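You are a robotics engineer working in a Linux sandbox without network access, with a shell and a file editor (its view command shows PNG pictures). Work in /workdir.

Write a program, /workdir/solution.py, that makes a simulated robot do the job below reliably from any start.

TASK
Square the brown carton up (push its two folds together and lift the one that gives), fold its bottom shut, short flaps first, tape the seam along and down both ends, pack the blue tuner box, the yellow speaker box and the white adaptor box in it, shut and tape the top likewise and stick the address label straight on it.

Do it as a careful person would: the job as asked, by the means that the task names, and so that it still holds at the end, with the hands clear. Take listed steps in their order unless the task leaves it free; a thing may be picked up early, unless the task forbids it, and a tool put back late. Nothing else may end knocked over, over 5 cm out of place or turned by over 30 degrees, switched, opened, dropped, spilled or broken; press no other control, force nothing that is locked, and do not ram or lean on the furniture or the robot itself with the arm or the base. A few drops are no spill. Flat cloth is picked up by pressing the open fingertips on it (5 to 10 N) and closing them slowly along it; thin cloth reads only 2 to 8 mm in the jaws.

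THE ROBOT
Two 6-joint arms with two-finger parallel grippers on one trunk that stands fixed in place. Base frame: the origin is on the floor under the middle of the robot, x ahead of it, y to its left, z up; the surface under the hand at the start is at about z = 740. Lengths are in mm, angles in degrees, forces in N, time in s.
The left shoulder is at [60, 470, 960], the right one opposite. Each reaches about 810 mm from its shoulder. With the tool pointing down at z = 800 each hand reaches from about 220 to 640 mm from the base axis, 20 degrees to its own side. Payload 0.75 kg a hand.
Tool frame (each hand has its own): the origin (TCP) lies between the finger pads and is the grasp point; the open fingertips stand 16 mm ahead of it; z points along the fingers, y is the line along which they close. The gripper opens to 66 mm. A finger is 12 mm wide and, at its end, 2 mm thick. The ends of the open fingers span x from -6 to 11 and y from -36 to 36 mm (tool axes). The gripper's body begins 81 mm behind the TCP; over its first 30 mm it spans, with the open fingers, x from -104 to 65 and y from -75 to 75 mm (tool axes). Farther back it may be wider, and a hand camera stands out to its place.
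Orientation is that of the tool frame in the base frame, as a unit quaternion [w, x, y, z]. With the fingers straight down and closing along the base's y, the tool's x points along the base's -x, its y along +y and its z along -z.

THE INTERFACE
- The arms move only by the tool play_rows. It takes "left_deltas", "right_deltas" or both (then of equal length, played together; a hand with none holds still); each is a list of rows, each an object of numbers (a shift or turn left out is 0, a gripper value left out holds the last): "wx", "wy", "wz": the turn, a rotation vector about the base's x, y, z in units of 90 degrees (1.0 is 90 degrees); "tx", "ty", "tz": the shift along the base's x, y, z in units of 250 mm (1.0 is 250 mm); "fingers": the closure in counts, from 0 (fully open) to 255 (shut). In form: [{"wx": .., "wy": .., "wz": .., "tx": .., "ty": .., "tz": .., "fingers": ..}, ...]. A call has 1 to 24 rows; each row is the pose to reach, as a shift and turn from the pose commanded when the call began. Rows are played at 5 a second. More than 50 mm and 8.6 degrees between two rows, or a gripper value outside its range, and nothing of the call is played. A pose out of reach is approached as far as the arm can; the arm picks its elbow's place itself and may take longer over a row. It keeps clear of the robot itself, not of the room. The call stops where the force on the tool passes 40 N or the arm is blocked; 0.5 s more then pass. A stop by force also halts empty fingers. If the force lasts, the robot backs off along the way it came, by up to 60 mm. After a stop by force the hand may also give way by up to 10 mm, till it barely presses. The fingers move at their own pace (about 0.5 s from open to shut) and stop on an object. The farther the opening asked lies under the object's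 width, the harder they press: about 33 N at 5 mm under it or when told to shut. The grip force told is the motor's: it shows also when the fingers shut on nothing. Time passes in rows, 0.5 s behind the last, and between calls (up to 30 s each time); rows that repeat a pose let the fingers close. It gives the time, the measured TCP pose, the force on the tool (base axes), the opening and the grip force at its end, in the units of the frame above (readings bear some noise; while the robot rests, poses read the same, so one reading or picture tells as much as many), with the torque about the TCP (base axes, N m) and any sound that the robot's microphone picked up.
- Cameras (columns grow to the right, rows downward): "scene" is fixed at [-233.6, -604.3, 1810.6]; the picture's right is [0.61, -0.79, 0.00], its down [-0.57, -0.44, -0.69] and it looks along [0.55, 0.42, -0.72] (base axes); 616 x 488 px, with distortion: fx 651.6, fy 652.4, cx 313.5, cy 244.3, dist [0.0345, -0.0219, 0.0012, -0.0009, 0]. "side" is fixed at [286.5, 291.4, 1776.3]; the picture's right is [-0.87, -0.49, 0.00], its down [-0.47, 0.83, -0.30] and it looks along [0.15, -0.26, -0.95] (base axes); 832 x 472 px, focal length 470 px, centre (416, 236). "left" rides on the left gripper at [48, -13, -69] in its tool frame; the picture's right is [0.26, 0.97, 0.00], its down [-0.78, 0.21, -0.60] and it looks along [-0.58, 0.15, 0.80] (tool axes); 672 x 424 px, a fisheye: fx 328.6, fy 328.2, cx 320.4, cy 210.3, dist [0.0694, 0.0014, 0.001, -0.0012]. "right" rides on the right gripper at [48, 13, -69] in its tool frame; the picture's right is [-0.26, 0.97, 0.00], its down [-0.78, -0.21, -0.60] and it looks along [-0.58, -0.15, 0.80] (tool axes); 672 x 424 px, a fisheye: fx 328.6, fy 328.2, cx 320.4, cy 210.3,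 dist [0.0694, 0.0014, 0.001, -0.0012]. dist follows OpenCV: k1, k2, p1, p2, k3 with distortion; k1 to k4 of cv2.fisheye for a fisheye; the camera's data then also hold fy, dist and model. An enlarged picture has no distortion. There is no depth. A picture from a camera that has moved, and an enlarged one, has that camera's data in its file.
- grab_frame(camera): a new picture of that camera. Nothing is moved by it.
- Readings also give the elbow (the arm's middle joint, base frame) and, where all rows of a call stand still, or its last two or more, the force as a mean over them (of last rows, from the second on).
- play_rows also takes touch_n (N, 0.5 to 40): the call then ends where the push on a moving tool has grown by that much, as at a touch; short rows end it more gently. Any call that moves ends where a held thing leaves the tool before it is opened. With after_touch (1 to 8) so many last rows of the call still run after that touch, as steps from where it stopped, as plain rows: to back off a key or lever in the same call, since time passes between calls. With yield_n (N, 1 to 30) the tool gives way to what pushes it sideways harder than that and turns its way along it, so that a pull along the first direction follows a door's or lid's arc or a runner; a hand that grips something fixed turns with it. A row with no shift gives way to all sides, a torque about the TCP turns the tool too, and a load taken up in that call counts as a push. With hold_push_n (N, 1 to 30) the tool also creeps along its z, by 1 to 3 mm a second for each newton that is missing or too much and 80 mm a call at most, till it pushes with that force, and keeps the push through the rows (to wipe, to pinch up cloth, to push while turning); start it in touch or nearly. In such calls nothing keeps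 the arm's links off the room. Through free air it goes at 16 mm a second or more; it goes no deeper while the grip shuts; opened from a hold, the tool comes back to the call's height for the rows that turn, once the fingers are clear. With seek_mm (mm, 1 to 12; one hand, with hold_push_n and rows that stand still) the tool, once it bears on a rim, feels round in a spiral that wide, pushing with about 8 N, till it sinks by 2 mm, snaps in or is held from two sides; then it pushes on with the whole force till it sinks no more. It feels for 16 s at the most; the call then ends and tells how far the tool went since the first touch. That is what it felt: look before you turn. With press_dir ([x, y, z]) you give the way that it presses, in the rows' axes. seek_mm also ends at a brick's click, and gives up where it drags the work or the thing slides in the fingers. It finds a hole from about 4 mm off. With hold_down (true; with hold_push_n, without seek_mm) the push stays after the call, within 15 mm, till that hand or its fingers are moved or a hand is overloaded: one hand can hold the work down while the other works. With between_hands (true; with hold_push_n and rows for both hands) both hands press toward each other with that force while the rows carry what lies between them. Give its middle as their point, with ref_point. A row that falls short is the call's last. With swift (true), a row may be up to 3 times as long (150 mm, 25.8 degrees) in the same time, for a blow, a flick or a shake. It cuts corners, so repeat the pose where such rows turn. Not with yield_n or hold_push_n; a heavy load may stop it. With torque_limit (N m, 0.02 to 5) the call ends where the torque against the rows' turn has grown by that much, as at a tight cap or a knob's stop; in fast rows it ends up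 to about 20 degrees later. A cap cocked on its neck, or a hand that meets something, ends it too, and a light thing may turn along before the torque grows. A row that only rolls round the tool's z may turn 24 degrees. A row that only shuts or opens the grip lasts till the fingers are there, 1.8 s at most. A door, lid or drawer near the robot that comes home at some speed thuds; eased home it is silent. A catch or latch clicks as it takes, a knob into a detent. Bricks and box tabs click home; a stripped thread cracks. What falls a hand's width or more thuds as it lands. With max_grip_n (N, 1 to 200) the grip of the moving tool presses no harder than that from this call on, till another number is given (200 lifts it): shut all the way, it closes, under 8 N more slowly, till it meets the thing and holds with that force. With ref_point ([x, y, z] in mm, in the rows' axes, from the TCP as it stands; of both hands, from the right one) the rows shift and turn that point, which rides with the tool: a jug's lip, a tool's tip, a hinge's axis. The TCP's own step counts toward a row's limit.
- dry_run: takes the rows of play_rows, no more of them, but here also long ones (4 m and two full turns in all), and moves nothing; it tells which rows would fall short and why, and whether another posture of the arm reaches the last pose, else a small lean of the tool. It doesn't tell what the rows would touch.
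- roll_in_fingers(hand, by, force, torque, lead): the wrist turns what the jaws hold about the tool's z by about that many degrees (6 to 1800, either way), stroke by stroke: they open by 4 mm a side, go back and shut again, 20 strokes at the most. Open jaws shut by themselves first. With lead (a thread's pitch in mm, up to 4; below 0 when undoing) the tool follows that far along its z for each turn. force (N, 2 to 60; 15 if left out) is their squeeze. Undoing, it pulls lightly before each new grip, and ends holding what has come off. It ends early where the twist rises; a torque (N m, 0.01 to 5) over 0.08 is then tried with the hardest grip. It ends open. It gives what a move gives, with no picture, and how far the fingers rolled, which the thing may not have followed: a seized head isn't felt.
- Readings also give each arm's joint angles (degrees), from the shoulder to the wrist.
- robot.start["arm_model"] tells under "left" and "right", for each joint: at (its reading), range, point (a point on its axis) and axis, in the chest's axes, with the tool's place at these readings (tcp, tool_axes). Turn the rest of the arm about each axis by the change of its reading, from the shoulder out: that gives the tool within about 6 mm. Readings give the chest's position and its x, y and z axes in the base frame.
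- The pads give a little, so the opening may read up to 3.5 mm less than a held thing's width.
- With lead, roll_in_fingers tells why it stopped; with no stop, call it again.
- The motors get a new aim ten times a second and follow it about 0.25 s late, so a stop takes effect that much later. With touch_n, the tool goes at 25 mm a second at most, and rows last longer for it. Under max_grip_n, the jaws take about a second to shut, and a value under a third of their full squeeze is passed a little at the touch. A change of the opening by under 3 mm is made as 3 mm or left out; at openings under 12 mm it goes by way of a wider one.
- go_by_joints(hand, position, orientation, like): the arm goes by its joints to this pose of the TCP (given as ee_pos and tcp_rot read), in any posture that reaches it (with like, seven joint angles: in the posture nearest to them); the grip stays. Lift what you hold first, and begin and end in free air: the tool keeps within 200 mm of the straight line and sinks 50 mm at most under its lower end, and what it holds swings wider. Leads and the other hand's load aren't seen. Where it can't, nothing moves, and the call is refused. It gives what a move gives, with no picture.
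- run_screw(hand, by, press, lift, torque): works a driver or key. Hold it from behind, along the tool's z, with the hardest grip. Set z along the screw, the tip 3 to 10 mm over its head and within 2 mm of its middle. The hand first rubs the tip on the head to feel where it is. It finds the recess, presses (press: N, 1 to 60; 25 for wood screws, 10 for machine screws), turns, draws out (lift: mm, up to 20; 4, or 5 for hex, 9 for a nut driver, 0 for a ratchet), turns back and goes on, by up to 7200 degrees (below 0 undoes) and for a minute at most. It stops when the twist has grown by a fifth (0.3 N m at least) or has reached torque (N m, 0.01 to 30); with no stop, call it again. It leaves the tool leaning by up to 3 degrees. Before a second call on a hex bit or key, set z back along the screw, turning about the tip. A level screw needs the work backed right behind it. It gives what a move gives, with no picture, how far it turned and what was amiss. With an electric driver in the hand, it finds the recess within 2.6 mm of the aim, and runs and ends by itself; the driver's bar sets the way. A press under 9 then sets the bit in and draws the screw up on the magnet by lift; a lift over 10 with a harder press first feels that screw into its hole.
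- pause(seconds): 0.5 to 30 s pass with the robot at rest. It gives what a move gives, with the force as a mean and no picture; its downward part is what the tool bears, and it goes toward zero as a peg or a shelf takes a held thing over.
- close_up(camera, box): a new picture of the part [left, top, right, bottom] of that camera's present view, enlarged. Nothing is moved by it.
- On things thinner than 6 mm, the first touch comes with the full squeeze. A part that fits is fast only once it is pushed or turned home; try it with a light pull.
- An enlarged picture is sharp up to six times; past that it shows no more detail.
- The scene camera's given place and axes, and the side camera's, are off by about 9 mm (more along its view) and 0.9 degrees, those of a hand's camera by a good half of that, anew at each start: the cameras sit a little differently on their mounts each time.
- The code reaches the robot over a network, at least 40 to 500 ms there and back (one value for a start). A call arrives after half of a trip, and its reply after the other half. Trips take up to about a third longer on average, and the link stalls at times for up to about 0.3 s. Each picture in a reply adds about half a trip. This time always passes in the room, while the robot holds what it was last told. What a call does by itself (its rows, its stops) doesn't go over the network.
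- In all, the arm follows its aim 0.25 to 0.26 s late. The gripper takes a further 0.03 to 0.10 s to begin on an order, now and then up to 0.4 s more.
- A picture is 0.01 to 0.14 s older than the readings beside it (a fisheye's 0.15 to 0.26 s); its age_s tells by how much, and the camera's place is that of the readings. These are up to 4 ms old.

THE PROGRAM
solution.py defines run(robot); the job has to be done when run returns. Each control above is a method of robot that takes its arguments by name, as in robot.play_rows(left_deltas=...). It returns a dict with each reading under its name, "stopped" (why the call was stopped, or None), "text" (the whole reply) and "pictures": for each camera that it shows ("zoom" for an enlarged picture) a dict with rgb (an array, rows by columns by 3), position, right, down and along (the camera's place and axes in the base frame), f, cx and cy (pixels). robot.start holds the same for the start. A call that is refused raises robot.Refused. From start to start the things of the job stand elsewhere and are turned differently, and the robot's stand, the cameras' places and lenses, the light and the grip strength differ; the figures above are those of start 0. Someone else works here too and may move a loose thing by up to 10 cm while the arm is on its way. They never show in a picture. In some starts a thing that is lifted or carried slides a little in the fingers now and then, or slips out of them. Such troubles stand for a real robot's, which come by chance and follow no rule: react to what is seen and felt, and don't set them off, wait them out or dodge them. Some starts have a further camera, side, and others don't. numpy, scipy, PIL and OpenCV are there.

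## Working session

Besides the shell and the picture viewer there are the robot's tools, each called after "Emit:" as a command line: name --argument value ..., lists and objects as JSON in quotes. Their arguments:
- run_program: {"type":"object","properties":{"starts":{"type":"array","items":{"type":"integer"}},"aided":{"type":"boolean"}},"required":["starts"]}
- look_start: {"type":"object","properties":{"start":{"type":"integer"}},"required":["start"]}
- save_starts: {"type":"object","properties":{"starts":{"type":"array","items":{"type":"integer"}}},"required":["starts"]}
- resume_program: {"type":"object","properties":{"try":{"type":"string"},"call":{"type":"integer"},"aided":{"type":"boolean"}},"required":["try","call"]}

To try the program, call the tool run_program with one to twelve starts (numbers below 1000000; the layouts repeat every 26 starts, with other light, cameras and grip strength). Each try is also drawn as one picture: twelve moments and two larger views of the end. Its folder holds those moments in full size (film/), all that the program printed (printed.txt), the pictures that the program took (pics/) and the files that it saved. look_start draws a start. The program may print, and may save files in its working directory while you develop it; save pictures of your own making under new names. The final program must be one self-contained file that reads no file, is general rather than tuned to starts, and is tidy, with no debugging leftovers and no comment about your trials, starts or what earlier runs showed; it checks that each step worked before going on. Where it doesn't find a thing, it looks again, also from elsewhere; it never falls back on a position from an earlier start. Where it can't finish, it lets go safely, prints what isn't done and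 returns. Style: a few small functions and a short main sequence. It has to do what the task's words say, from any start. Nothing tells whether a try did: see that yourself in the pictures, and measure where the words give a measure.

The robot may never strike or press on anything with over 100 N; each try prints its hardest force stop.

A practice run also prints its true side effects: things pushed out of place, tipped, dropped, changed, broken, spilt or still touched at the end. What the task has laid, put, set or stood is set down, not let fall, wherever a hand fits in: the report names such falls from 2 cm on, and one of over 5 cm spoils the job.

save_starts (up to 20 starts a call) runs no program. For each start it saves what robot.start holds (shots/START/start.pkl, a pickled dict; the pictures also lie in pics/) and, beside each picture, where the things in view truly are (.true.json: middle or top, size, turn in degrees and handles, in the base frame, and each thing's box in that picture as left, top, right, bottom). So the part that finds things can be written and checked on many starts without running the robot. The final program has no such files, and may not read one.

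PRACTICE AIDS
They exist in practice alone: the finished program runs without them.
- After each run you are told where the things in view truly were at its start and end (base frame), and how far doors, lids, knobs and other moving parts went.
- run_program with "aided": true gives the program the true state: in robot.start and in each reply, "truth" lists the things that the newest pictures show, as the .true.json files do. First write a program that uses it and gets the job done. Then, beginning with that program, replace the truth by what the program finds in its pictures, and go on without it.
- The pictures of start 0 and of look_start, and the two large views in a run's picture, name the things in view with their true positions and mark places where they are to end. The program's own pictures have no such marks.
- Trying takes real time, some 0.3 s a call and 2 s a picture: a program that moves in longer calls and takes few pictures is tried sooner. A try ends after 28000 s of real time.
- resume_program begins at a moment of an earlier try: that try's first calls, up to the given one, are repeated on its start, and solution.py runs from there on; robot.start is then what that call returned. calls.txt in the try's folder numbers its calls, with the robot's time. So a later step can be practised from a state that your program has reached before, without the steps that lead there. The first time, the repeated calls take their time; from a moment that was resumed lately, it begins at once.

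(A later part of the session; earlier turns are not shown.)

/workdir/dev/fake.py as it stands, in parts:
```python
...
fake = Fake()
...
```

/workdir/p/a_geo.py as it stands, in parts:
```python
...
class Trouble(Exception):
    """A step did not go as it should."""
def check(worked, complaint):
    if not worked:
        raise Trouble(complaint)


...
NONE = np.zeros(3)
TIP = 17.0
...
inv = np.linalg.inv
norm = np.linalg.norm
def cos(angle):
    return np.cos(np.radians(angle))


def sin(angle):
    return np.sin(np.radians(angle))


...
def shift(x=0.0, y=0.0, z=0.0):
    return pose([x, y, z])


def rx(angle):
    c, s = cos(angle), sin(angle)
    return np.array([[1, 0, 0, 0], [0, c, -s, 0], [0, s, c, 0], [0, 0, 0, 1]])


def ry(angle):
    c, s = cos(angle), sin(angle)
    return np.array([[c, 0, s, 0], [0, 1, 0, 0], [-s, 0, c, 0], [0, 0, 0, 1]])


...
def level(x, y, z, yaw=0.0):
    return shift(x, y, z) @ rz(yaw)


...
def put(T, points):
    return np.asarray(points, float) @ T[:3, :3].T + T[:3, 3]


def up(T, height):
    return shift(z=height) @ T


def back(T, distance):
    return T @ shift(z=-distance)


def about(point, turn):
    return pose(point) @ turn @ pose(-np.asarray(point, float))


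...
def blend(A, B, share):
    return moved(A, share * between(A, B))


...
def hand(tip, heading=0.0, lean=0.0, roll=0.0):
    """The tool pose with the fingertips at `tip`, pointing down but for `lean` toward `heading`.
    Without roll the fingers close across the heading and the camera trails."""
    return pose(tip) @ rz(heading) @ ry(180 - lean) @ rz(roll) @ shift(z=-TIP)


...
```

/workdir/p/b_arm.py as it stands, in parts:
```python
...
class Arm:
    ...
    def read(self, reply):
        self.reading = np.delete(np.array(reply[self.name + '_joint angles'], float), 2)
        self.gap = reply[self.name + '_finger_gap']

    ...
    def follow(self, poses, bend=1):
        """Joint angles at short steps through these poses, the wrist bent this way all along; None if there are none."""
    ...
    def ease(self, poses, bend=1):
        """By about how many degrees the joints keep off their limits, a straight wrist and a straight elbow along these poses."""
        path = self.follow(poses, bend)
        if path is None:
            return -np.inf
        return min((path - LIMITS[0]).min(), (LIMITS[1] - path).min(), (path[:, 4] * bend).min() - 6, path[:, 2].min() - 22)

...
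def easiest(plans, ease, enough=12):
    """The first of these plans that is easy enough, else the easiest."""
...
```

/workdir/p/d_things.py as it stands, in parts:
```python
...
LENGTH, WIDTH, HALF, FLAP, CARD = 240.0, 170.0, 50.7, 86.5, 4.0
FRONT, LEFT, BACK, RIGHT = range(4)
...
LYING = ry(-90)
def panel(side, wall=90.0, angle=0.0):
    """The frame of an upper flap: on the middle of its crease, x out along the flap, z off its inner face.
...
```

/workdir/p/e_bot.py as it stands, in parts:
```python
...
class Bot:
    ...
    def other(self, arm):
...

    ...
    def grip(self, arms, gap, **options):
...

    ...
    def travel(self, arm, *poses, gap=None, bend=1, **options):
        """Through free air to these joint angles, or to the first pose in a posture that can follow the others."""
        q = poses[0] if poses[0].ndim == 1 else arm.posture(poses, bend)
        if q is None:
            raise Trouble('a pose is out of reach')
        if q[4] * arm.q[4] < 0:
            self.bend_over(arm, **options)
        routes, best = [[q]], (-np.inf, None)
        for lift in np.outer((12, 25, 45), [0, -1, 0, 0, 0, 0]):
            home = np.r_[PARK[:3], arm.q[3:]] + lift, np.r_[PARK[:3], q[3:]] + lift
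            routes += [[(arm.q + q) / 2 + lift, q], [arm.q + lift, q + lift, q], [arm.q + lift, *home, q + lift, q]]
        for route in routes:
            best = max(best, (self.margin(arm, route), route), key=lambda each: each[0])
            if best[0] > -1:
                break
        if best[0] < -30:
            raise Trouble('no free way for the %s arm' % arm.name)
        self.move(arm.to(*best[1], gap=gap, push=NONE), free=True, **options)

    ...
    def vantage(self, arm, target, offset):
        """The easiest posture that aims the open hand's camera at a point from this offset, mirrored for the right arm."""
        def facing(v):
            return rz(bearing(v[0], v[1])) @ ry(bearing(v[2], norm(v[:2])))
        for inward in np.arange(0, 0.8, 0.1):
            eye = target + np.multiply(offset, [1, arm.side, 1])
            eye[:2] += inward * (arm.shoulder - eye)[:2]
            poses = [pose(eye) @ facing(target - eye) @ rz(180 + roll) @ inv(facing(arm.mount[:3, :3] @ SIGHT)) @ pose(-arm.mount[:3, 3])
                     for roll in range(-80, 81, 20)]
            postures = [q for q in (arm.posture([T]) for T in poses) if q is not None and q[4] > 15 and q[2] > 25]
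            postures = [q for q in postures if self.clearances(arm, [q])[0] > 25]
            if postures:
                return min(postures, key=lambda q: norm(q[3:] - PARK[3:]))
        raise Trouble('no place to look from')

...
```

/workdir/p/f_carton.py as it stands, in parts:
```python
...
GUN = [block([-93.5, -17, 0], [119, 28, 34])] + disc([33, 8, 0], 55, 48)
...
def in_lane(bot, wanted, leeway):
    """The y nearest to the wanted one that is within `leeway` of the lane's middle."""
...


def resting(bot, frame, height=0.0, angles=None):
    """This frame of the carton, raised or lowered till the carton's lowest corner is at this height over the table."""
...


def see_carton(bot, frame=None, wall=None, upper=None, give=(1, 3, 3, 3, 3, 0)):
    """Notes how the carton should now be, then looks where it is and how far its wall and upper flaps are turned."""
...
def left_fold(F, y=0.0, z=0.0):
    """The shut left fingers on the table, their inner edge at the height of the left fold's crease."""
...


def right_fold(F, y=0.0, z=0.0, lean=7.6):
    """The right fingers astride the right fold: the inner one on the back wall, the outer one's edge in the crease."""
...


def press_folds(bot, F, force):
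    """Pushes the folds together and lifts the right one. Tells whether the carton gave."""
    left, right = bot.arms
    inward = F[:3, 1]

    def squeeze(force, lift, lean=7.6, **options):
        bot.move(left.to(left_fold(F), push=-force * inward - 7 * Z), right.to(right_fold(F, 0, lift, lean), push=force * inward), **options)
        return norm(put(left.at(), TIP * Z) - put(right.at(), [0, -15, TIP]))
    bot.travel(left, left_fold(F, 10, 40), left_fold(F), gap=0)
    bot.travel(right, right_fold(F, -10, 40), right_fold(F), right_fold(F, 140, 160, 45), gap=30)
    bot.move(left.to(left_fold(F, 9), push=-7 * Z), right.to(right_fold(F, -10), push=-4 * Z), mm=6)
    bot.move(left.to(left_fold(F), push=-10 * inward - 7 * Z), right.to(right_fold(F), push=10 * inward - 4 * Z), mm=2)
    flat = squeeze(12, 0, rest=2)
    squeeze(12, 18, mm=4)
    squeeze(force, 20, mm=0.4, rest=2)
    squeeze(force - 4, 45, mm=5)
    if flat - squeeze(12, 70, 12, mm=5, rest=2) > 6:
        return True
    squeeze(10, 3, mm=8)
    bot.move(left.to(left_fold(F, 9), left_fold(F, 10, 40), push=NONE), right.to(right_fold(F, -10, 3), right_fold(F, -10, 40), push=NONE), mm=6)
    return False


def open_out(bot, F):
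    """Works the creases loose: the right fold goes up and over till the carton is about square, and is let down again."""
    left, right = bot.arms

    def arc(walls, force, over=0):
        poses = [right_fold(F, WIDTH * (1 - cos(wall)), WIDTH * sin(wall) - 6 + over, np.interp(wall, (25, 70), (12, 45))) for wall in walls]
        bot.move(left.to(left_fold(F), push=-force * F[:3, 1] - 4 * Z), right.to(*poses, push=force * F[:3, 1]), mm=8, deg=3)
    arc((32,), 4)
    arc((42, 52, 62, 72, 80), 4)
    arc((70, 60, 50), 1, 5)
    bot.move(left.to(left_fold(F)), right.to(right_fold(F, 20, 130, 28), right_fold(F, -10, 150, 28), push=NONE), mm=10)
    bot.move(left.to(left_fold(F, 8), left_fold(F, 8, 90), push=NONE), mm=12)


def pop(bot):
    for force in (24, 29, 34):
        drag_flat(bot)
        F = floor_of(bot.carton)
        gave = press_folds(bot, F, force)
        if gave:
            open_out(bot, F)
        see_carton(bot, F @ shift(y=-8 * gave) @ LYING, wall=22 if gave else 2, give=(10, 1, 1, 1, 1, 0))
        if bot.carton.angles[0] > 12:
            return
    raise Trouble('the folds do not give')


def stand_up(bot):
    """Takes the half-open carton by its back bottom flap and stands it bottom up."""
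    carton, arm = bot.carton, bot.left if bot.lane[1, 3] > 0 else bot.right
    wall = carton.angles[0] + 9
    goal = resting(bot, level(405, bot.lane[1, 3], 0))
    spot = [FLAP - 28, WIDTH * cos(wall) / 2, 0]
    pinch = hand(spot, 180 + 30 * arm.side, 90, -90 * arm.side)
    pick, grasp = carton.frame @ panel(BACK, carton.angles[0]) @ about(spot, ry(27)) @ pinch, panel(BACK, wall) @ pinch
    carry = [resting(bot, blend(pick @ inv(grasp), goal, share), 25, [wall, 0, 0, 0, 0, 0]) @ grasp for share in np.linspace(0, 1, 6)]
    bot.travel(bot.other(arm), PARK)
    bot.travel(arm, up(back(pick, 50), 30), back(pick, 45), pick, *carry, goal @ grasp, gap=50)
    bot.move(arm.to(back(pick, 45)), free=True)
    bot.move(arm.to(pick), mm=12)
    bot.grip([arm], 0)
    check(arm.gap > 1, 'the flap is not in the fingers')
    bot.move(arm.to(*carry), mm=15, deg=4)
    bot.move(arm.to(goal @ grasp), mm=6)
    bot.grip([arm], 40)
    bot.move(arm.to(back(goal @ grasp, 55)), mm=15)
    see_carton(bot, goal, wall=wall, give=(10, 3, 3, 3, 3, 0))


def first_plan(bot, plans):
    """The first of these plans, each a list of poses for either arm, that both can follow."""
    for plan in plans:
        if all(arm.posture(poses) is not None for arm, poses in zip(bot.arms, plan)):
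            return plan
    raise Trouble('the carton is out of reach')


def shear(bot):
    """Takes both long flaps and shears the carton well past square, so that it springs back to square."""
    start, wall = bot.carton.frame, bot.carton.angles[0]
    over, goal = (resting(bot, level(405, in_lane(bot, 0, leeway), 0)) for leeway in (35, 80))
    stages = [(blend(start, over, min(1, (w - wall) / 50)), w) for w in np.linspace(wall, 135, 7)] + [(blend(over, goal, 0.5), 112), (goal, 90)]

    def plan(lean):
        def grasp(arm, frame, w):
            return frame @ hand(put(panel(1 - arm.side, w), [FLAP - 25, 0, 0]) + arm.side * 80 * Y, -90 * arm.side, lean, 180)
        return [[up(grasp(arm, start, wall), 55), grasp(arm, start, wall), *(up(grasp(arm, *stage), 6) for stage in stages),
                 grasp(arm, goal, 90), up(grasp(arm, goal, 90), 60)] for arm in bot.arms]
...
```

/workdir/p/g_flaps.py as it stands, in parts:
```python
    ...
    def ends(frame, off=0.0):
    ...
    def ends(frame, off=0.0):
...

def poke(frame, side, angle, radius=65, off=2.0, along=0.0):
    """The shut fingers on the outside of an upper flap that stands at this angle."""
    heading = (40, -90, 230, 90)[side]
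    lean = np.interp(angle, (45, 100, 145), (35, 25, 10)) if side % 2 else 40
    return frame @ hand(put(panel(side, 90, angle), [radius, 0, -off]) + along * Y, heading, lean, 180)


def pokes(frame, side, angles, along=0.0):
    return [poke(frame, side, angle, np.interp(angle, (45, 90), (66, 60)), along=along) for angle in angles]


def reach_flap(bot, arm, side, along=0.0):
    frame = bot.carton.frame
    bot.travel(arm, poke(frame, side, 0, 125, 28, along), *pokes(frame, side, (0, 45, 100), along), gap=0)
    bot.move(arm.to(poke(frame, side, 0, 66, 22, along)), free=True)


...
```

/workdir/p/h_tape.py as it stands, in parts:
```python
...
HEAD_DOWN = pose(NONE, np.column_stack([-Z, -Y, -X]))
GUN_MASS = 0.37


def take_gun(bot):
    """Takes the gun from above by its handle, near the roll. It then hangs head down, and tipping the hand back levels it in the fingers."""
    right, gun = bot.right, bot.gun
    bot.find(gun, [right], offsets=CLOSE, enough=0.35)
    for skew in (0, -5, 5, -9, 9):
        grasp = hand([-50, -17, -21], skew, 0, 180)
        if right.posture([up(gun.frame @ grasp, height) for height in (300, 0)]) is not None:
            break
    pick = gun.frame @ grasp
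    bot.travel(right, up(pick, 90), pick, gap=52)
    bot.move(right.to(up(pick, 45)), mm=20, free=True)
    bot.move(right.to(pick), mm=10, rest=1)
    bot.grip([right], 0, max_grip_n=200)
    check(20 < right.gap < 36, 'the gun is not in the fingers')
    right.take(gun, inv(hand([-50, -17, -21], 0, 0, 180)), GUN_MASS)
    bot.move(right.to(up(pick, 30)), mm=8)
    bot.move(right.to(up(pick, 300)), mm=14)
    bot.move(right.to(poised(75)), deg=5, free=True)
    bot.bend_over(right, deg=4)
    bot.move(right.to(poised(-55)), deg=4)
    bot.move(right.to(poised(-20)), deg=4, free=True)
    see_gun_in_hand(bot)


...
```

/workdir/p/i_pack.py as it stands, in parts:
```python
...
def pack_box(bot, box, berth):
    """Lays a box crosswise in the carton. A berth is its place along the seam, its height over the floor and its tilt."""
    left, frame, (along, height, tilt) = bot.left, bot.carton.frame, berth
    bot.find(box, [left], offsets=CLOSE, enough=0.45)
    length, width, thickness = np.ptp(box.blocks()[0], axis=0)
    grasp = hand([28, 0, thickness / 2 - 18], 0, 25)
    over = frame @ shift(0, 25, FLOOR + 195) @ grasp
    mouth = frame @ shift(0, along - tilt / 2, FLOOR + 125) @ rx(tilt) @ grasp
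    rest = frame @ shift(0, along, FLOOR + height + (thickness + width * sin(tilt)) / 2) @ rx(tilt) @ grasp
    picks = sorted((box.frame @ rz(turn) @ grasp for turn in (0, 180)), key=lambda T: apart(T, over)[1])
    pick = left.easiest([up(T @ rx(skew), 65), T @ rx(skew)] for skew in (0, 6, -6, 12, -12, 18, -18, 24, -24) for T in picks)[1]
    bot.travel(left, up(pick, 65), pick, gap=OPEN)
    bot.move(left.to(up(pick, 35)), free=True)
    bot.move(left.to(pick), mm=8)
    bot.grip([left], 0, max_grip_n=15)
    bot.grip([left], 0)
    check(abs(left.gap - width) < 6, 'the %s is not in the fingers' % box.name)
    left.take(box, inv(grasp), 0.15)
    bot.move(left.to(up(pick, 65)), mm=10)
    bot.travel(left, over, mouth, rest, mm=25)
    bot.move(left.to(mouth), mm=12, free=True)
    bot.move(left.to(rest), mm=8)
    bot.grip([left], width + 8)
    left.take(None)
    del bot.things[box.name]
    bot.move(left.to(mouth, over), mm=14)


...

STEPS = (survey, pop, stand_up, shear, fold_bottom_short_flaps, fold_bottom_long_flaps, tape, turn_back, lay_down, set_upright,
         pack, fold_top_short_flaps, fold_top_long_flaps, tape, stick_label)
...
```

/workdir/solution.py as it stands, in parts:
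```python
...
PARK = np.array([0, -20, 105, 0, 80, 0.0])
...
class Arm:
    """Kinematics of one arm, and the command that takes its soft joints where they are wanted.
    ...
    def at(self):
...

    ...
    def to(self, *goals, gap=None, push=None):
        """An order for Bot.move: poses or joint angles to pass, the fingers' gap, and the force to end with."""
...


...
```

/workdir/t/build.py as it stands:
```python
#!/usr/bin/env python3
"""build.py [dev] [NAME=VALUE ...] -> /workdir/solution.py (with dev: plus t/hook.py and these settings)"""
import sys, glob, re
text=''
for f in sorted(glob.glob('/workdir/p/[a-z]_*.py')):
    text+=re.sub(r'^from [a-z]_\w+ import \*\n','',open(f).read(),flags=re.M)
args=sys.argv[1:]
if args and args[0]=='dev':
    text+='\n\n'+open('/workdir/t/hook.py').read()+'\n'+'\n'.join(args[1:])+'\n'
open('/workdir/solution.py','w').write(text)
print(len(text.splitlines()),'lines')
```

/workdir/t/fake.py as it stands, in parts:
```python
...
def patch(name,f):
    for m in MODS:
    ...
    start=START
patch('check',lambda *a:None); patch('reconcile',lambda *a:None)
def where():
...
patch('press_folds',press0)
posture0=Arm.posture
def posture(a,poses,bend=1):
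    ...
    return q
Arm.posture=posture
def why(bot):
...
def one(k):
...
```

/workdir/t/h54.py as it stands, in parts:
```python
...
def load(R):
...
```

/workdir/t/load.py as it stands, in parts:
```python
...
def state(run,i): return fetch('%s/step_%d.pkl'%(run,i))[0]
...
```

```bash
cd /workdir
python3 - <<'EOF'
p='/workdir/p/f_carton.py'; s=open(p).read()
a=s.index("def press_folds(bot, F, force):"); b=s.index("def pop(bot):")
s=s[:a]+'''def press_folds(bot, F, force):
    """Pushes the folds together and lifts the right one. Tells whether the carton gave."""
    left, right = bot.arms
    inward = F[:3, 1]

    def squeeze(force, *place, **options):
        bot.move(left.to(left_fold(F), push=-force * inward - 7 * Z), right.to(right_fold(F, *place), push=force * inward), **options)
        return norm(put(left.at(), TIP * Z) - put(right.at(), [0, -15, TIP]))
    bot.travel(left, left_fold(F, 10, 40), left_fold(F), gap=0)
    bot.travel(right, right_fold(F, -10, 40), right_fold(F), right_fold(F, 140, 160, 45), gap=30)
    bot.move(left.to(left_fold(F, 9), push=-7 * Z), right.to(right_fold(F, -10), push=-4 * Z), mm=6)
    bot.move(left.to(left_fold(F), push=-10 * inward - 7 * Z), right.to(right_fold(F), push=10 * inward - 4 * Z), mm=2)
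    flat = squeeze(12, rest=2)
    squeeze(12, 0, 18, mm=4)
    squeeze(force, 0, 20, mm=0.4, rest=2)
    squeeze(force - 4, 0, 42, mm=5)
    squeeze(17, 6, 64, 22, mm=4, deg=2)
    if flat - squeeze(12, 19, 86, 28, mm=5, rest=2) > 11:
        return True
    squeeze(8, 0, 8, 20, mm=8)
    bot.move(left.to(left_fold(F, 9), left_fold(F, 10, 40), push=NONE), right.to(right_fold(F, -10, 3), right_fold(F, -10, 40), push=NONE), mm=6)
    return False


def open_out(bot, F):
    """Works the creases loose: the right fold goes up and over till the carton is about square, and is let down again."""
    left, right = bot.arms

    def arc(walls, force, over=0):
        poses = [right_fold(F, WIDTH * (1 - cos(wall)), WIDTH * sin(wall) - 8 + over, np.interp(wall, (35, 70), (28, 45))) for wall in walls]
        bot.move(left.to(left_fold(F), push=-force * F[:3, 1] - 4 * Z), right.to(*poses, push=force * F[:3, 1]), mm=8, deg=3)
    arc((42, 52, 62, 72, 80), 4)
    arc((70, 60, 50), 1, 7)
    bot.move(left.to(left_fold(F)), right.to(right_fold(F, 20, 130, 28), right_fold(F, -10, 150, 28), push=NONE), mm=10)
    bot.move(left.to(left_fold(F, 8), left_fold(F, 8, 90), push=NONE), mm=12)


'''+s[b:]
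s=s.replace("see_carton(bot, F @ shift(y=-8 * gave) @ LYING, wall=22 if gave else 2,","see_carton(bot, F @ LYING, wall=20 if gave else 2,")
a=s.index("def stand_up(bot):")
s=s[:a]+'''def stand_up(bot):
    """Takes the half-open carton by its back bottom flap and stands it bottom up."""
    carton, arm = bot.carton, bot.left if bot.lane[1, 3] > 0 else bot.right
    wall = carton.angles[0] + 10
    goal = resting(bot, level(405, bot.lane[1, 3], 0))
    spot = [FLAP - 28, WIDTH * cos(wall) / 2, 0]

    def plan(skew):
        pinch = hand(spot, 180 + skew * arm.side, 90, -90 * arm.side)
        pick, grasp = carton.frame @ panel(BACK, carton.angles[0]) @ about(spot, ry(27)) @ pinch, panel(BACK, wall) @ pinch
        way = [resting(bot, blend(pick @ inv(grasp), goal, share), 25, [wall, 0, 0, 0, 0, 0]) @ grasp for share in np.linspace(0, 1, 6)]
        return up(back(pick, 50), 30), back(pick, 45), pick, *way, goal @ grasp
    _, before, pick, *way, place = poses = easiest(map(plan, (30, 22, 15, 38, 8)), arm.ease, 15)
    bot.travel(bot.other(arm), PARK)
    bot.travel(arm, *poses, gap=50)
    bot.move(arm.to(before), free=True)
    bot.move(arm.to(pick), mm=12)
    bot.grip([arm], 0)
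    check(arm.gap > 1, 'the flap is not in the fingers')
    bot.move(arm.to(*way), mm=15, deg=4)
    bot.move(arm.to(place), mm=6)
    bot.grip([arm], 40)
    bot.move(arm.to(back(place, 55)), mm=15)
    see_carton(bot, goal, wall=wall, give=(10, 3, 3, 3, 3, 0))


def shear(bot, sides, along, furthest, last):
    """Each hand takes the long flap of its side, this far from the middle; they shear the carton to the furthest angle and set it down at the last."""
    start, first = bot.carton.frame, bot.carton.angles[0]

    def held(wall, x=390):
        return resting(bot, level(x, in_lane(bot, 0, bot.lane_width / 2 - 115 - WIDTH / 2 * abs(cos(wall))), 0))
    goal = held(last, 405)
    out = [(blend(start, held(wall), min(1, i / 3)), wall) for i, wall in enumerate(np.linspace(first, furthest, 7))]
    home = [(held(wall), wall) for wall in np.linspace(furthest, last, 4)[1:-1]] + [(goal, last)]

    def plan(arm, side, lean):
        def grasp(frame, wall, height=0.0):
            return frame @ hand(put(panel(side, wall), [FLAP - 22 + height, 0, 0]) + arm.side * along * Y, -90 * arm.side, lean, 180)
        return [grasp(start, first, 50), grasp(start, first), *(grasp(*stage, 8) for stage in out + home), grasp(goal, last), grasp(goal, last, 50)]
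    plans = [easiest((plan(arm, side, lean) for lean in (35, 42, 49, 56)), arm.ease, 8) for arm, side in zip(bot.arms, sides)]

    def move(begin, end, **options):
        bot.move(*(arm.to(*poses[begin:end]) for arm, poses in zip(bot.arms, plans)), **options)
    for arm, poses in zip(bot.arms, plans):
        bot.travel(arm, *poses, gap=40)
    move(1, 2, mm=12)
    bot.grip(bot.arms, 0)
    check(min(arm.gap for arm in bot.arms) > 1, 'the long flaps are not in the fingers')
    move(2, -5, mm=10, rest=2)
    move(-5, -2, mm=10)
    move(-2, -1, mm=4, rest=1)
    bot.grip(bot.arms, 40)
    move(-1, None, mm=15)
    see_carton(bot, goal, wall=last, give=(8, 3, 3, 3, 3, 0))


def square(bot):
    """Shears the carton so far past square that it springs back to square."""
    carton, spring = bot.carton, 52
    if carton.angles[0] < 52:
        shear(bot, (FRONT, BACK), 22, 112, 60)
    for _ in range(4):
        short = 90 - carton.angles[0]
        if abs(short) < 3:
            return
        shear(bot, (BACK, FRONT) if short > 0 else (FRONT, BACK), 45, 90 + np.sign(short) * spring, 90)
        spring = min(64, spring + 1.3 * np.sign(short) * (90 - carton.angles[0]))
    check(abs(90 - carton.angles[0]) < 6, 'the carton is not square')
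'''
open(p,'w').write(s)

p='/workdir/p/g_flaps.py'; s=open(p).read()
a=s.index("def poke("); b=s.index("def pokes(")
s=s[:a]+'''POKE_GAPS = 0, 44, 0, 44


def poke(frame, side, angle, radius=65, off=2.0, along=0.0):
    """The fingers on the outside of an upper flap that stands at this angle. A short flap is pushed
    with the edge of one pad, as its friction keeps the open tube from folding flat again."""
    spot = put(panel(side, 90, angle), [radius, 0, -off]) + along * Y
    if side % 2:
        way = side - 2
        return frame @ hand(spot, 90 * way, np.interp(angle, (90, 125), (38, 25)), 90 * way) @ shift(y=way * POKE_GAPS[side] / 2)
    return frame @ hand(spot, 40 if side == FRONT else 230, 40, 180)


'''+s[b:]
s=s.replace("*pokes(frame, side, (0, 45, 100), along), gap=0)","*pokes(frame, side, (0, 45, 100), along), gap=POKE_GAPS[side])")
open(p,'w').write(s)

p='/workdir/p/e_bot.py'; s=open(p).read()
s=s.replace('''        q = poses[0] if poses[0].ndim == 1 else arm.posture(poses, bend)
        if q is None:
            raise Trouble('a pose is out of reach')
''','''        path = poses if poses[0].ndim == 1 else arm.follow(poses, bend)
        check(path is not None, 'a pose is out of reach')
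        q = path[0]
''')
s=s.replace('''postures = [q for q in (arm.posture([T]) for T in poses) if q is not None and q[4] > 15 and q[2] > 25]''','''postures = [arm.follow([T])[0] for T in poses if arm.ease([T]) > 5]''')
open(p,'w').write(s)

p='/workdir/p/h_tape.py'; s=open(p).read()
s=s.replace('''    for skew in (0, -5, 5, -9, 9):
        grasp = hand([-50, -17, -21], skew, 0, 180)
        if right.posture([up(gun.frame @ grasp, height) for height in (300, 0)]) is not None:
            break
    pick = gun.frame @ grasp
''','''    pick = easiest((gun.frame @ hand([-50, -17, -21], skew, 0, 180) for skew in SKEWS), lambda T: right.ease([up(T, 300), T]), 2)
''')
s=s.replace('''    for skew in (0, -5, 5, -9, 9):
        arc = [gun.frame @ hand(put(about([153, -17, -29], ry(angle)), [-50, -17, -4]) - TIP * Z, skew, 0, 180) for angle in (48, 40, 30, 20, 10, 0)]
        if right.posture([up(arc[0], 120), *arc]) is not None:
            break
''','''    spots = [put(about([153, -17, -29], ry(angle)), [-50, -17, -4]) - TIP * Z for angle in (48, 40, 30, 20, 10, 0)]
    arc = easiest(([gun.frame @ hand(spot, skew, 0, 180) for spot in spots] for skew in SKEWS), lambda arc: right.ease([up(arc[0], 120), *arc]), 2)
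''')
s=s.replace("GUN_MASS = 0.37\n","GUN_MASS = 0.37\nSKEWS = 0, -5, 5, -9, 9\n")
open(p,'w').write(s)

p='/workdir/p/i_pack.py'; s=open(p).read()
s=s.replace("pick = left.easiest([up(T @ rx(skew), 65), T @ rx(skew)] for skew in (0, 6, -6, 12, -12, 18, -18, 24, -24) for T in picks)[1]",
"pick = easiest((T @ rx(skew) for skew in (0, 6, -6, 12, -12, 18, -18, 24, -24) for T in picks), lambda T: left.ease([up(T, 65), T]))")
s=s.replace("stand_up, shear, fold_bottom","stand_up, square, fold_bottom")
open(p,'w').write(s)

p='/workdir/t/fake.py'; s=open(p).read()
s=s.replace("patch('check',lambda *a:None); ","def check0(ok,c):\n    if not ok and ('reach' in c or 'free way' in c): raise Trouble(c)\npatch('check',check0); ")
s=s.replace("posture0=Arm.posture","posture0=Arm.follow").replace("Arm.posture=posture","Arm.follow=posture")
open(p,'w').write(s)
EOF
time python3 t/fake.py 2>&1 | grep -e FAIL -e shear -e stand_up -e press_folds -e open_out -e short_flaps -e Error -e Trace | cut -c1-200
```

```text
 9 lane 58.0 w431 calls 394 t 1189 cpu 7 FAIL stick_label:64/move:62/paths:56/lines:53: a pose is out of reach;
pop/press_folds                                              l order board          worst -5 (8) in 14
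pop/press_folds                                              r label                worst -1 (0) in 1
pop/press_folds/squeeze                                      r label                worst -1 (0) in 1
stand_up/travel                                              r body                 worst -13 (15) in 13
stand_up                                                     r body                 worst -9 (15) in 13
stand_up/grip                                                r body                 worst -4 (4) in 13
fold_bottom_short_flaps/fold_pair                            l carton               worst -32 (17) in 26
fold_bottom_short_flaps/fold_pair                            r carton               worst -32 (17) in 26
fold_bottom_short_flaps/crease                               l carton               worst -11 (0) in 26
fold_bottom_short_flaps/crease                               r carton               worst -11 (0) in 26
fold_bottom_short_flaps/crease/grip                          l carton               worst -11 (0) in 26
fold_bottom_short_flaps/crease/grip                          r carton               worst -11 (0) in 26
fold_top_short_flaps/fold_pair                               l carton               worst -14 (1) in 26
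fold_top_short_flaps/fold_pair                               r carton               worst -32 (8) in 26
fold_top_short_flaps/crease                                  r carton               worst -11 (1) in 26
fold_top_short_flaps/crease/grip                             r carton               worst -11 (1) in 26
pop/press_folds                                              l white adaptor box    worst -7 (3) in 8
pop/open_out                                                 l white adaptor box    worst -6 (3) in 7
stand_up/travel                                              l body                 worst -9 (12) in 11
stand_up                                                     l body                 worst -5 (12) in 13
stand_up/grip                                                l body                 worst -4 (6) in 13
pop/open_out                                                 l order board          worst -4 (8) in 8
pop/open_out/arc                                             l white adaptor box    worst -3 (3) in 3
stand_up                                                     r carton               worst -1 (4) in 8
stand_up/grip                                                r carton               worst -1 (4) in 8
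real	1m28.133s
user	2m53.762s
sys	0m0.342s
```

```bash
cd /workdir && python3 t/build.py dev LAST=7 && cat > t/log.sh <<'EOF'
#!/bin/bash
# log.sh RUN [pattern]: the key lines of each start's log
for d in /workdir/runs/$1*; do echo "=== $(basename $d)"; grep -E "${2:-FIND|FAILED|STOP|DONE|GUN|RETRY}" $d/log.txt | grep -v take_stock | sed -e 's/ cpu [0-9.]*//' -e 's/see_carton carton at/C/' | cut -c1-${3:-200}; done
EOF
chmod +x t/log.sh
```

```text
1645 lines
```

Emit:
run_program --starts '[7,0,10,18]' --aided true

```text
start 7: the program ran to its end; ended at 220 s after 87 calls; force stops 0; side effects: none; picture: runs/058_start7/film.png
truly, at the start (base frame, mm): brown carton middle [391.0, 70.0, 742.0], turned -90.0 degrees; blue tuner box middle [547.0, 318.0, 768.0], turned -86.0 degrees; brown carton inside top [346.0, 70.0, 829.0], turned -90.0 degrees; yellow speaker box middle [452.0, 317.0, 766.0], turned -89.0 degrees; white adaptor box middle [352.0, 316.0, 772.0], turned -92.0 degrees; address label middle [513.0, -354.0, 823.0], turned -95.0 degrees; brown carton back wall middle [391.0, -100.0, 752.0], turned to 178.0 degrees (shut 90.0, open 0.0); brown carton back bottom flap middle [298.0, -100.0, 752.0], turned to 0.1 degrees (shut 90.0, open 0.0); brown carton right wall middle [392.0, -135.0, 745.0], turned to 2.0 degrees (shut 90.0, open 0.0); brown carton right bottom flap middle [302.0, -136.0, 745.0], turned to -0.1 degrees (shut 90.0, open 0.0); brown carton back top flap middle [485.0, -99.0, 752.0], turned to 0.1 degrees (shut 90.0, open 0.0); order board middle [442.0, 317.0, 744.0], turned -89.0 degrees; brown carton right top flap middle [482.0, -135.0, 745.0], turned to -0.1 degrees (shut 90.0, open 0.0);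 brown carton front bottom flap middle [297.0, 69.0, 742.0], turned to -0.0 degrees (shut 90.0, open 0.0); brown carton left wall middle [390.0, 105.0, 749.0], turned to 2.0 degrees (shut 90.0, open 0.0); brown carton left bottom flap middle [300.0, 105.0, 749.0], turned to 0.1 degrees (shut 90.0, open 0.0)
truly, at the end (base frame, mm): brown carton middle [474.0, 46.0, 742.0], turned -92.0 degrees; blue tuner box middle [547.0, 318.0, 768.0], turned -86.0 degrees; brown carton inside top [430.0, 47.0, 828.0], turned -92.0 degrees; yellow speaker box middle [452.0, 317.0, 766.0], turned -89.0 degrees; white adaptor box middle [352.0, 316.0, 772.0], turned -92.0 degrees; address label middle [513.0, -354.0, 823.0], turned -95.0 degrees; brown carton back bottom flap middle [375.0, -111.0, 804.0], turned to 0.1 degrees (shut 90.0, open 0.0); brown carton right bottom flap middle [378.0, -152.0, 771.0], turned to 0.1 degrees (shut 90.0, open 0.0); brown carton back wall middle [469.0, -114.0, 804.0], turned to 159.8 degrees (shut 90.0, open 0.0); brown carton front bottom flap middle [380.0, 49.0, 742.0], turned to 0.1 degrees (shut 90.0, open 0.0); brown carton left bottom flap middle [386.0, 89.0, 775.0], turned to 0.1 degrees (shut 90.0, open 0.0); brown carton right wall middle [468.0, -155.0, 771.0], turned to 20.2 degrees (shut 90.0, open 0.0); brown carton left wall middle [475.0, 87.0, 775.0], turned to 20.2 degrees (shut 90.0, open 0.0); brown carton back top flap middle [563.0, -117.0, 804.0], turned to 0.1 degrees (shut 90.0, open 0.0); brown carton right top flap middle [558.0, -158.0, 771.0], turned to -0.1 degrees (shut 90.0, open 0.0); brown carton front top flap middle [568.0, 43.0, 742.0], turned to 0.1 degrees (shut 90.0, open 0.0)
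truly, parts that move: brown carton back wall turns from 90 (shut) to 0 (open) degrees: 178 at the start, 98.1 to 178 on the way, 159.8 at the end; brown carton back bottom flap turns from 90 (shut) to 0 (open) degrees: 0.1 at the start, 0.1 to 0.1 on the way, 0.1 at the end; brown carton right wall turns from 90 (shut) to 0 (open) degrees: 2 at the start, 2 to 81.9 on the way, 20.2 at the end; brown carton right bottom flap turns from 90 (shut) to 0 (open) degrees: -0.1 at the start, -0.1 to 0.1 on the way, 0.1 at the end; brown carton back top flap turns from 90 (shut) to 0 (open) degrees: 0.1 at the start, 0.1 to 0.1 on the way, 0.1 at the end; brown carton right top flap turns from 90 (shut) to 0 (open) degrees: -0.1 at the start, -0.1 to -0.1 on the way, -0.1 at the end; brown carton front bottom flap turns from 90 (shut) to 0 (open) degrees: -0 at the start, -0 to 0.1 on the way, 0.1 at the end; brown carton left wall turns from 90 (shut) to 0 (open) degrees: 2 at the start, 2 to 81.9 on the way, 20.2 at the end
failed in stand_up Trouble('the flap is not in the fingers')

start 0: the program ran to its end; ended at 293 s after 123 calls; force stops 0; side effects: spares carton right is still touched; spares carton left is still touched; spares carton left bottom is still touched; spares carton right bottom is still touched; picture: runs/058_start0/film.png
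truly, at the start (base frame, mm): brown carton middle [432.0, -24.0, 742.0], turned -88.0 degrees; blue tuner box middle [438.0, 407.0, 768.0], turned 5.0 degrees; brown carton inside top [387.0, -26.0, 829.0], turned -88.0 degrees; yellow speaker box middle [440.0, 312.0, 766.0], turned 1.0 degrees; white adaptor box middle [442.0, 212.0, 772.0], turned -2.0 degrees; address label middle [522.0, -402.0, 823.0], turned -89.0 degrees; order board middle [440.0, 302.0, 744.0], turned 1.0 degrees; brown carton front bottom flap middle [338.0, -27.0, 742.0], turned to -0.0 degrees (shut 90.0, open 0.0); brown carton back bottom flap middle [343.0, -197.0, 752.0], turned to 0.1 degrees (shut 90.0, open 0.0); brown carton left bottom flap middle [341.0, 8.0, 749.0], turned to 0.1 degrees (shut 90.0, open 0.0); brown carton back wall middle [437.0, -194.0, 752.0], turned to 178.0 degrees (shut 90.0, open 0.0); brown carton left wall middle [431.0, 11.0, 749.0], turned to 2.0 degrees (shut 90.0, open 0.0); brown carton right bottom flap middle [348.0, -232.0, 745.0], turned to -0.1 degrees (shut 90.0, open 0.0); brown carton right wall middle [438.0, -230.0, 745.0], turned to 2.0 degrees (shut 90.0, open 0.0); brown carton left top flap middle [521.0, 14.0, 749.0], turned to 0.1 degrees (shut 90.0, open 0.0); brown carton front top flap middle [526.0, -21.0, 742.0], turned to -0.0 degrees (shut 90.0, open 0.0)
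truly, at the end (base frame, mm): brown carton middle [317.0, 2.0, 876.0], turned -90.0 degrees; blue tuner box middle [438.0, 407.0, 768.0], turned 5.0 degrees; brown carton inside top [404.0, 2.0, 921.0], turned -90.0 degrees; yellow speaker box middle [440.0, 312.0, 766.0], turned 1.0 degrees; white adaptor box middle [442.0, 212.0, 772.0], turned -2.0 degrees; address label middle [522.0, -402.0, 823.0], turned -89.0 degrees; brown carton left bottom flap middle [404.0, 112.0, 881.0], turned to 166.1 degrees (shut 90.0, open 0.0); brown carton right bottom flap middle [403.0, -111.0, 881.0], turned to 166.6 degrees (shut 90.0, open 0.0); brown carton left wall middle [404.0, 122.0, 876.0], turned to 88.7 degrees (shut 90.0, open 0.0); brown carton right wall middle [403.0, -121.0, 876.0], turned to 88.7 degrees (shut 90.0, open 0.0); brown carton left top flap middle [404.0, 122.0, 787.0], turned to 0.7 degrees (shut 90.0, open 0.0); brown carton right top flap middle [403.0, -121.0, 787.0], turned to 0.9 degrees (shut 90.0, open 0.0); brown carton back wall middle [490.0, -2.0, 876.0], turned to 91.3 degrees (shut 90.0, open 0.0); brown carton back bottom flap middle [490.0, -2.0, 970.0], turned to 0.2 degrees (shut 90.0, open 0.0); brown carton front bottom flap middle [317.0, 3.0, 970.0], turned to -0.3 degrees (shut 90.0, open 0.0); brown carton back top flap middle [489.0, -2.0, 783.0], turned to 1.7 degrees (shut 90.0, open 0.0)
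truly, parts that move: brown carton front bottom flap turns from 90 (shut) to 0 (open) degrees: -0 at the start, -0.5 to 0.8 on the way, -0.3 at the end; brown carton back bottom flap turns from 90 (shut) to 0 (open) degrees: 0.1 at the start, -10.4 to 1.3 on the way, 0.2 at the end; brown carton left bottom flap turns from 90 (shut) to 0 (open) degrees: 0.1 at the start, 0.1 to 166.1 on the way, 166.1 at the end; brown carton back wall turns from 90 (shut) to 0 (open) degrees: 178 at the start, 45 to 178 on the way, 91.3 at the end; brown carton left wall turns from 90 (shut) to 0 (open) degrees: 2 at the start, 2 to 135 on the way, 88.7 at the end; brown carton right bottom flap turns from 90 (shut) to 0 (open) degrees: -0.1 at the start, -0.1 to 166.6 on the way, 166.6 at the end; brown carton right wall turns from 90 (shut) to 0 (open) degrees: 2 at the start, 2 to 135 on the way, 88.7 at the end; brown carton left top flap turns from 90 (shut) to 0 (open) degrees: 0.1 at the start, -1.2 to 0.7 on the way, 0.7 at the end
failed in fold_bottom_short_flaps Trouble('stopped in row 3 (right hand): the held thing left the tool; the commanded pose is now the

start 10: the program ran to its end; ended at 149 s after 59 calls; force stops 0; side effects: none; picture: runs/058_start10/film.png
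truly, at the start (base frame, mm): brown carton middle [480.0, 158.0, 743.0], turned -90.0 degrees; blue tuner box middle [576.0, 454.0, 768.0], turned -94.0 degrees; brown carton inside top [436.0, 159.0, 829.0], turned -90.0 degrees; yellow speaker box middle [482.0, 466.0, 766.0], turned -97.0 degrees; white adaptor box middle [383.0, 479.0, 772.0], turned -100.0 degrees; address label middle [538.0, -205.0, 823.0], turned -96.0 degrees; brown carton back bottom flap middle [386.0, -12.0, 753.0], turned to 0.0 degrees (shut 90.0, open 0.0); brown carton back wall middle [480.0, -12.0, 753.0], turned to 178.0 degrees (shut 90.0, open 0.0); brown carton front bottom flap middle [386.0, 158.0, 743.0], turned to -0.0 degrees (shut 90.0, open 0.0); brown carton left bottom flap middle [390.0, 193.0, 749.0], turned to 0.1 degrees (shut 90.0, open 0.0); brown carton back top flap middle [574.0, -12.0, 753.0], turned to 0.0 degrees (shut 90.0, open 0.0); brown carton left wall middle [480.0, 193.0, 749.0], turned to 2.0 degrees (shut 90.0, open 0.0); label feeder middle [564.0, -208.0, 785.0], turned -96.0 degrees; packing board middle [463.0, -252.0, 744.0], turned -96.0 degrees; brown carton front top flap middle [574.0, 158.0, 742.0], turned to 0.0 degrees (shut 90.0, open 0.0); order board middle [472.0, 467.0, 744.0], turned -97.0 degrees
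truly, at the end (base frame, mm): brown carton middle [485.0, 193.0, 742.0], turned -98.0 degrees; blue tuner box middle [576.0, 454.0, 768.0], turned -94.0 degrees; brown carton inside top [440.0, 200.0, 828.0], turned -98.0 degrees; yellow speaker box middle [482.0, 466.0, 766.0], turned -97.0 degrees; white adaptor box middle [383.0, 479.0, 772.0], turned -100.0 degrees; address label middle [538.0, -205.0, 823.0], turned -96.0 degrees; brown carton back bottom flap middle [369.0, 49.0, 805.0], turned to -1.1 degrees (shut 90.0, open 0.0); brown carton front bottom flap middle [392.0, 207.0, 742.0], turned to 0.1 degrees (shut 90.0, open 0.0); brown carton left bottom flap middle [401.0, 246.0, 775.0], turned to 0.1 degrees (shut 90.0, open 0.0); brown carton right bottom flap middle [367.0, 8.0, 772.0], turned to 1.1 degrees (shut 90.0, open 0.0); brown carton back wall middle [462.0, 35.0, 804.0], turned to 159.8 degrees (shut 90.0, open 0.0); brown carton left wall middle [490.0, 234.0, 775.0], turned to 20.2 degrees (shut 90.0, open 0.0); brown carton right wall middle [456.0, -5.0, 771.0], turned to 20.2 degrees (shut 90.0, open 0.0); brown carton back top flap middle [555.0, 22.0, 804.0], turned to 0.0 degrees (shut 90.0, open 0.0); brown carton left top flap middle [579.0, 221.0, 775.0], turned to 0.0 degrees (shut 90.0, open 0.0); brown carton front top flap middle [577.0, 180.0, 742.0], turned to 0.5 degrees (shut 90.0, open 0.0)
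truly, parts that move: brown carton back bottom flap turns from 90 (shut) to 0 (open) degrees: 0 at the start, -1.2 to 0 on the way, -1.1 at the end; brown carton back wall turns from 90 (shut) to 0 (open) degrees: 178 at the start, 97.2 to 178 on the way, 159.8 at the end; brown carton front bottom flap turns from 90 (shut) to 0 (open) degrees: -0 at the start, -0 to 0.1 on the way, 0.1 at the end; brown carton left bottom flap turns from 90 (shut) to 0 (open) degrees: 0.1 at the start, 0.1 to 0.1 on the way, 0.1 at the end; brown carton back top flap turns from 90 (shut) to 0 (open) degrees: 0 at the start, 0 to 0 on the way, 0 at the end; brown carton left wall turns from 90 (shut) to 0 (open) degrees: 2 at the start, 2 to 82.8 on the way, 20.2 at the end; brown carton front top flap turns from 90 (shut) to 0 (open) degrees: 0 at the start, 0 to 0.5 on the way, 0.5 at the end; brown carton right bottom flap turns from 90 (shut) to 0 (open) degrees: 0.2 at the start, 0.2 to 1.2 on the way, 1.1 at the end
failed in stand_up Trouble('the flap is not in the fingers')

start 18: the program ran to its end; ended at 299 s after 133 calls; force stops 0; side effects: spares carton right is still touched; spares carton left is still touched; spares carton left bottom is still touched; spares carton right bottom is still touched; picture: runs/058_start18/film.png
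truly, at the start (base frame, mm): brown carton middle [428.0, 117.0, 747.0], turned -66.0 degrees; blue tuner box middle [550.0, 379.0, 768.0], turned -92.0 degrees; brown carton inside top [387.0, 98.0, 833.0], turned -66.0 degrees; yellow speaker box middle [456.0, 389.0, 766.0], turned -96.0 degrees; white adaptor box middle [356.0, 399.0, 772.0], turned -99.0 degrees; address label middle [516.0, -260.0, 823.0], turned -93.0 degrees; brown carton back bottom flap middle [410.0, -77.0, 755.0], turned to -0.8 degrees (shut 90.0, open 0.0); brown carton front bottom flap middle [342.0, 79.0, 746.0], turned to 0.0 degrees (shut 90.0, open 0.0); brown carton left bottom flap middle [332.0, 113.0, 753.0], turned to 0.0 degrees (shut 90.0, open 0.0); brown carton back wall middle [496.0, -39.0, 755.0], turned to 178.0 degrees (shut 90.0, open 0.0); brown carton left wall middle [414.0, 149.0, 754.0], turned to 2.0 degrees (shut 90.0, open 0.0); order board middle [446.0, 390.0, 744.0], turned -96.0 degrees; brown carton left top flap middle [496.0, 185.0, 755.0], turned to -0.3 degrees (shut 90.0, open 0.0); brown carton front top flap middle [514.0, 154.0, 748.0], turned to 0.7 degrees (shut 90.0, open 0.0); brown carton back top flap middle [582.0, -1.0, 755.0], turned to 0.0 degrees (shut 90.0, open 0.0); label feeder middle [542.0, -261.0, 785.0], turned -93.0 degrees
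truly, at the end (base frame, mm): brown carton middle [310.0, 6.0, 876.0], turned -89.0 degrees; blue tuner box middle [550.0, 379.0, 768.0], turned -92.0 degrees; brown carton inside top [397.0, 7.0, 921.0], turned -89.0 degrees; yellow speaker box middle [456.0, 389.0, 766.0], turned -96.0 degrees; white adaptor box middle [356.0, 399.0, 772.0], turned -99.0 degrees; address label middle [516.0, -260.0, 823.0], turned -93.0 degrees; brown carton left bottom flap middle [394.0, 114.0, 882.0], turned to 164.4 degrees (shut 90.0, open 0.0); brown carton right bottom flap middle [399.0, -105.0, 882.0], turned to 162.5 degrees (shut 90.0, open 0.0); brown carton left wall middle [395.0, 125.0, 876.0], turned to 87.6 degrees (shut 90.0, open 0.0); brown carton right wall middle [399.0, -118.0, 876.0], turned to 87.5 degrees (shut 90.0, open 0.0); brown carton left top flap middle [395.0, 126.0, 787.0], turned to -1.3 degrees (shut 90.0, open 0.0); brown carton right top flap middle [399.0, -117.0, 787.0], turned to 1.3 degrees (shut 90.0, open 0.0); brown carton back wall middle [484.0, 2.0, 876.0], turned to 92.5 degrees (shut 90.0, open 0.0); brown carton back bottom flap middle [484.0, 2.0, 970.0], turned to -0.1 degrees (shut 90.0, open 0.0); brown carton front bottom flap middle [310.0, 6.0, 970.0], turned to -0.2 degrees (shut 90.0, open 0.0); brown carton back top flap middle [483.0, 2.0, 783.0], turned to 0.6 degrees (shut 90.0, open 0.0)
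truly, parts that move: brown carton back bottom flap turns from 90 (shut) to 0 (open) degrees: -0.8 at the start, -10.5 to 0.5 on the way, -0.1 at the end; brown carton front bottom flap turns from 90 (shut) to 0 (open) degrees: 0 at the start, -0.7 to 0.6 on the way, -0.2 at the end; brown carton left bottom flap turns from 90 (shut) to 0 (open) degrees: 0 at the start, -0.1 to 164.5 on the way, 164.4 at the end; brown carton back wall turns from 90 (shut) to 0 (open) degrees: 178 at the start, 45 to 178 on the way, 92.5 at the end; brown carton left wall turns from 90 (shut) to 0 (open) degrees: 2 at the start, 2 to 135 on the way, 87.6 at the end; brown carton left top flap turns from 90 (shut) to 0 (open) degrees: -0.3 at the start, -5.1 to -0.3 on the way, -1.3 at the end; brown carton front top flap turns from 90 (shut) to 0 (open) degrees: 0.7 at the start, 0.2 to 5.6 on the way, 1.6 at the end; brown carton back top flap turns from 90 (shut) to 0 (open) degrees: 0 at the start, -1.4 to 0.6 on the way, 0.6 at the end
failed in fold_bottom_short_flaps Trouble('stopped in row 2 (right hand): the held thing left the tool; the commanded pose is now the
```

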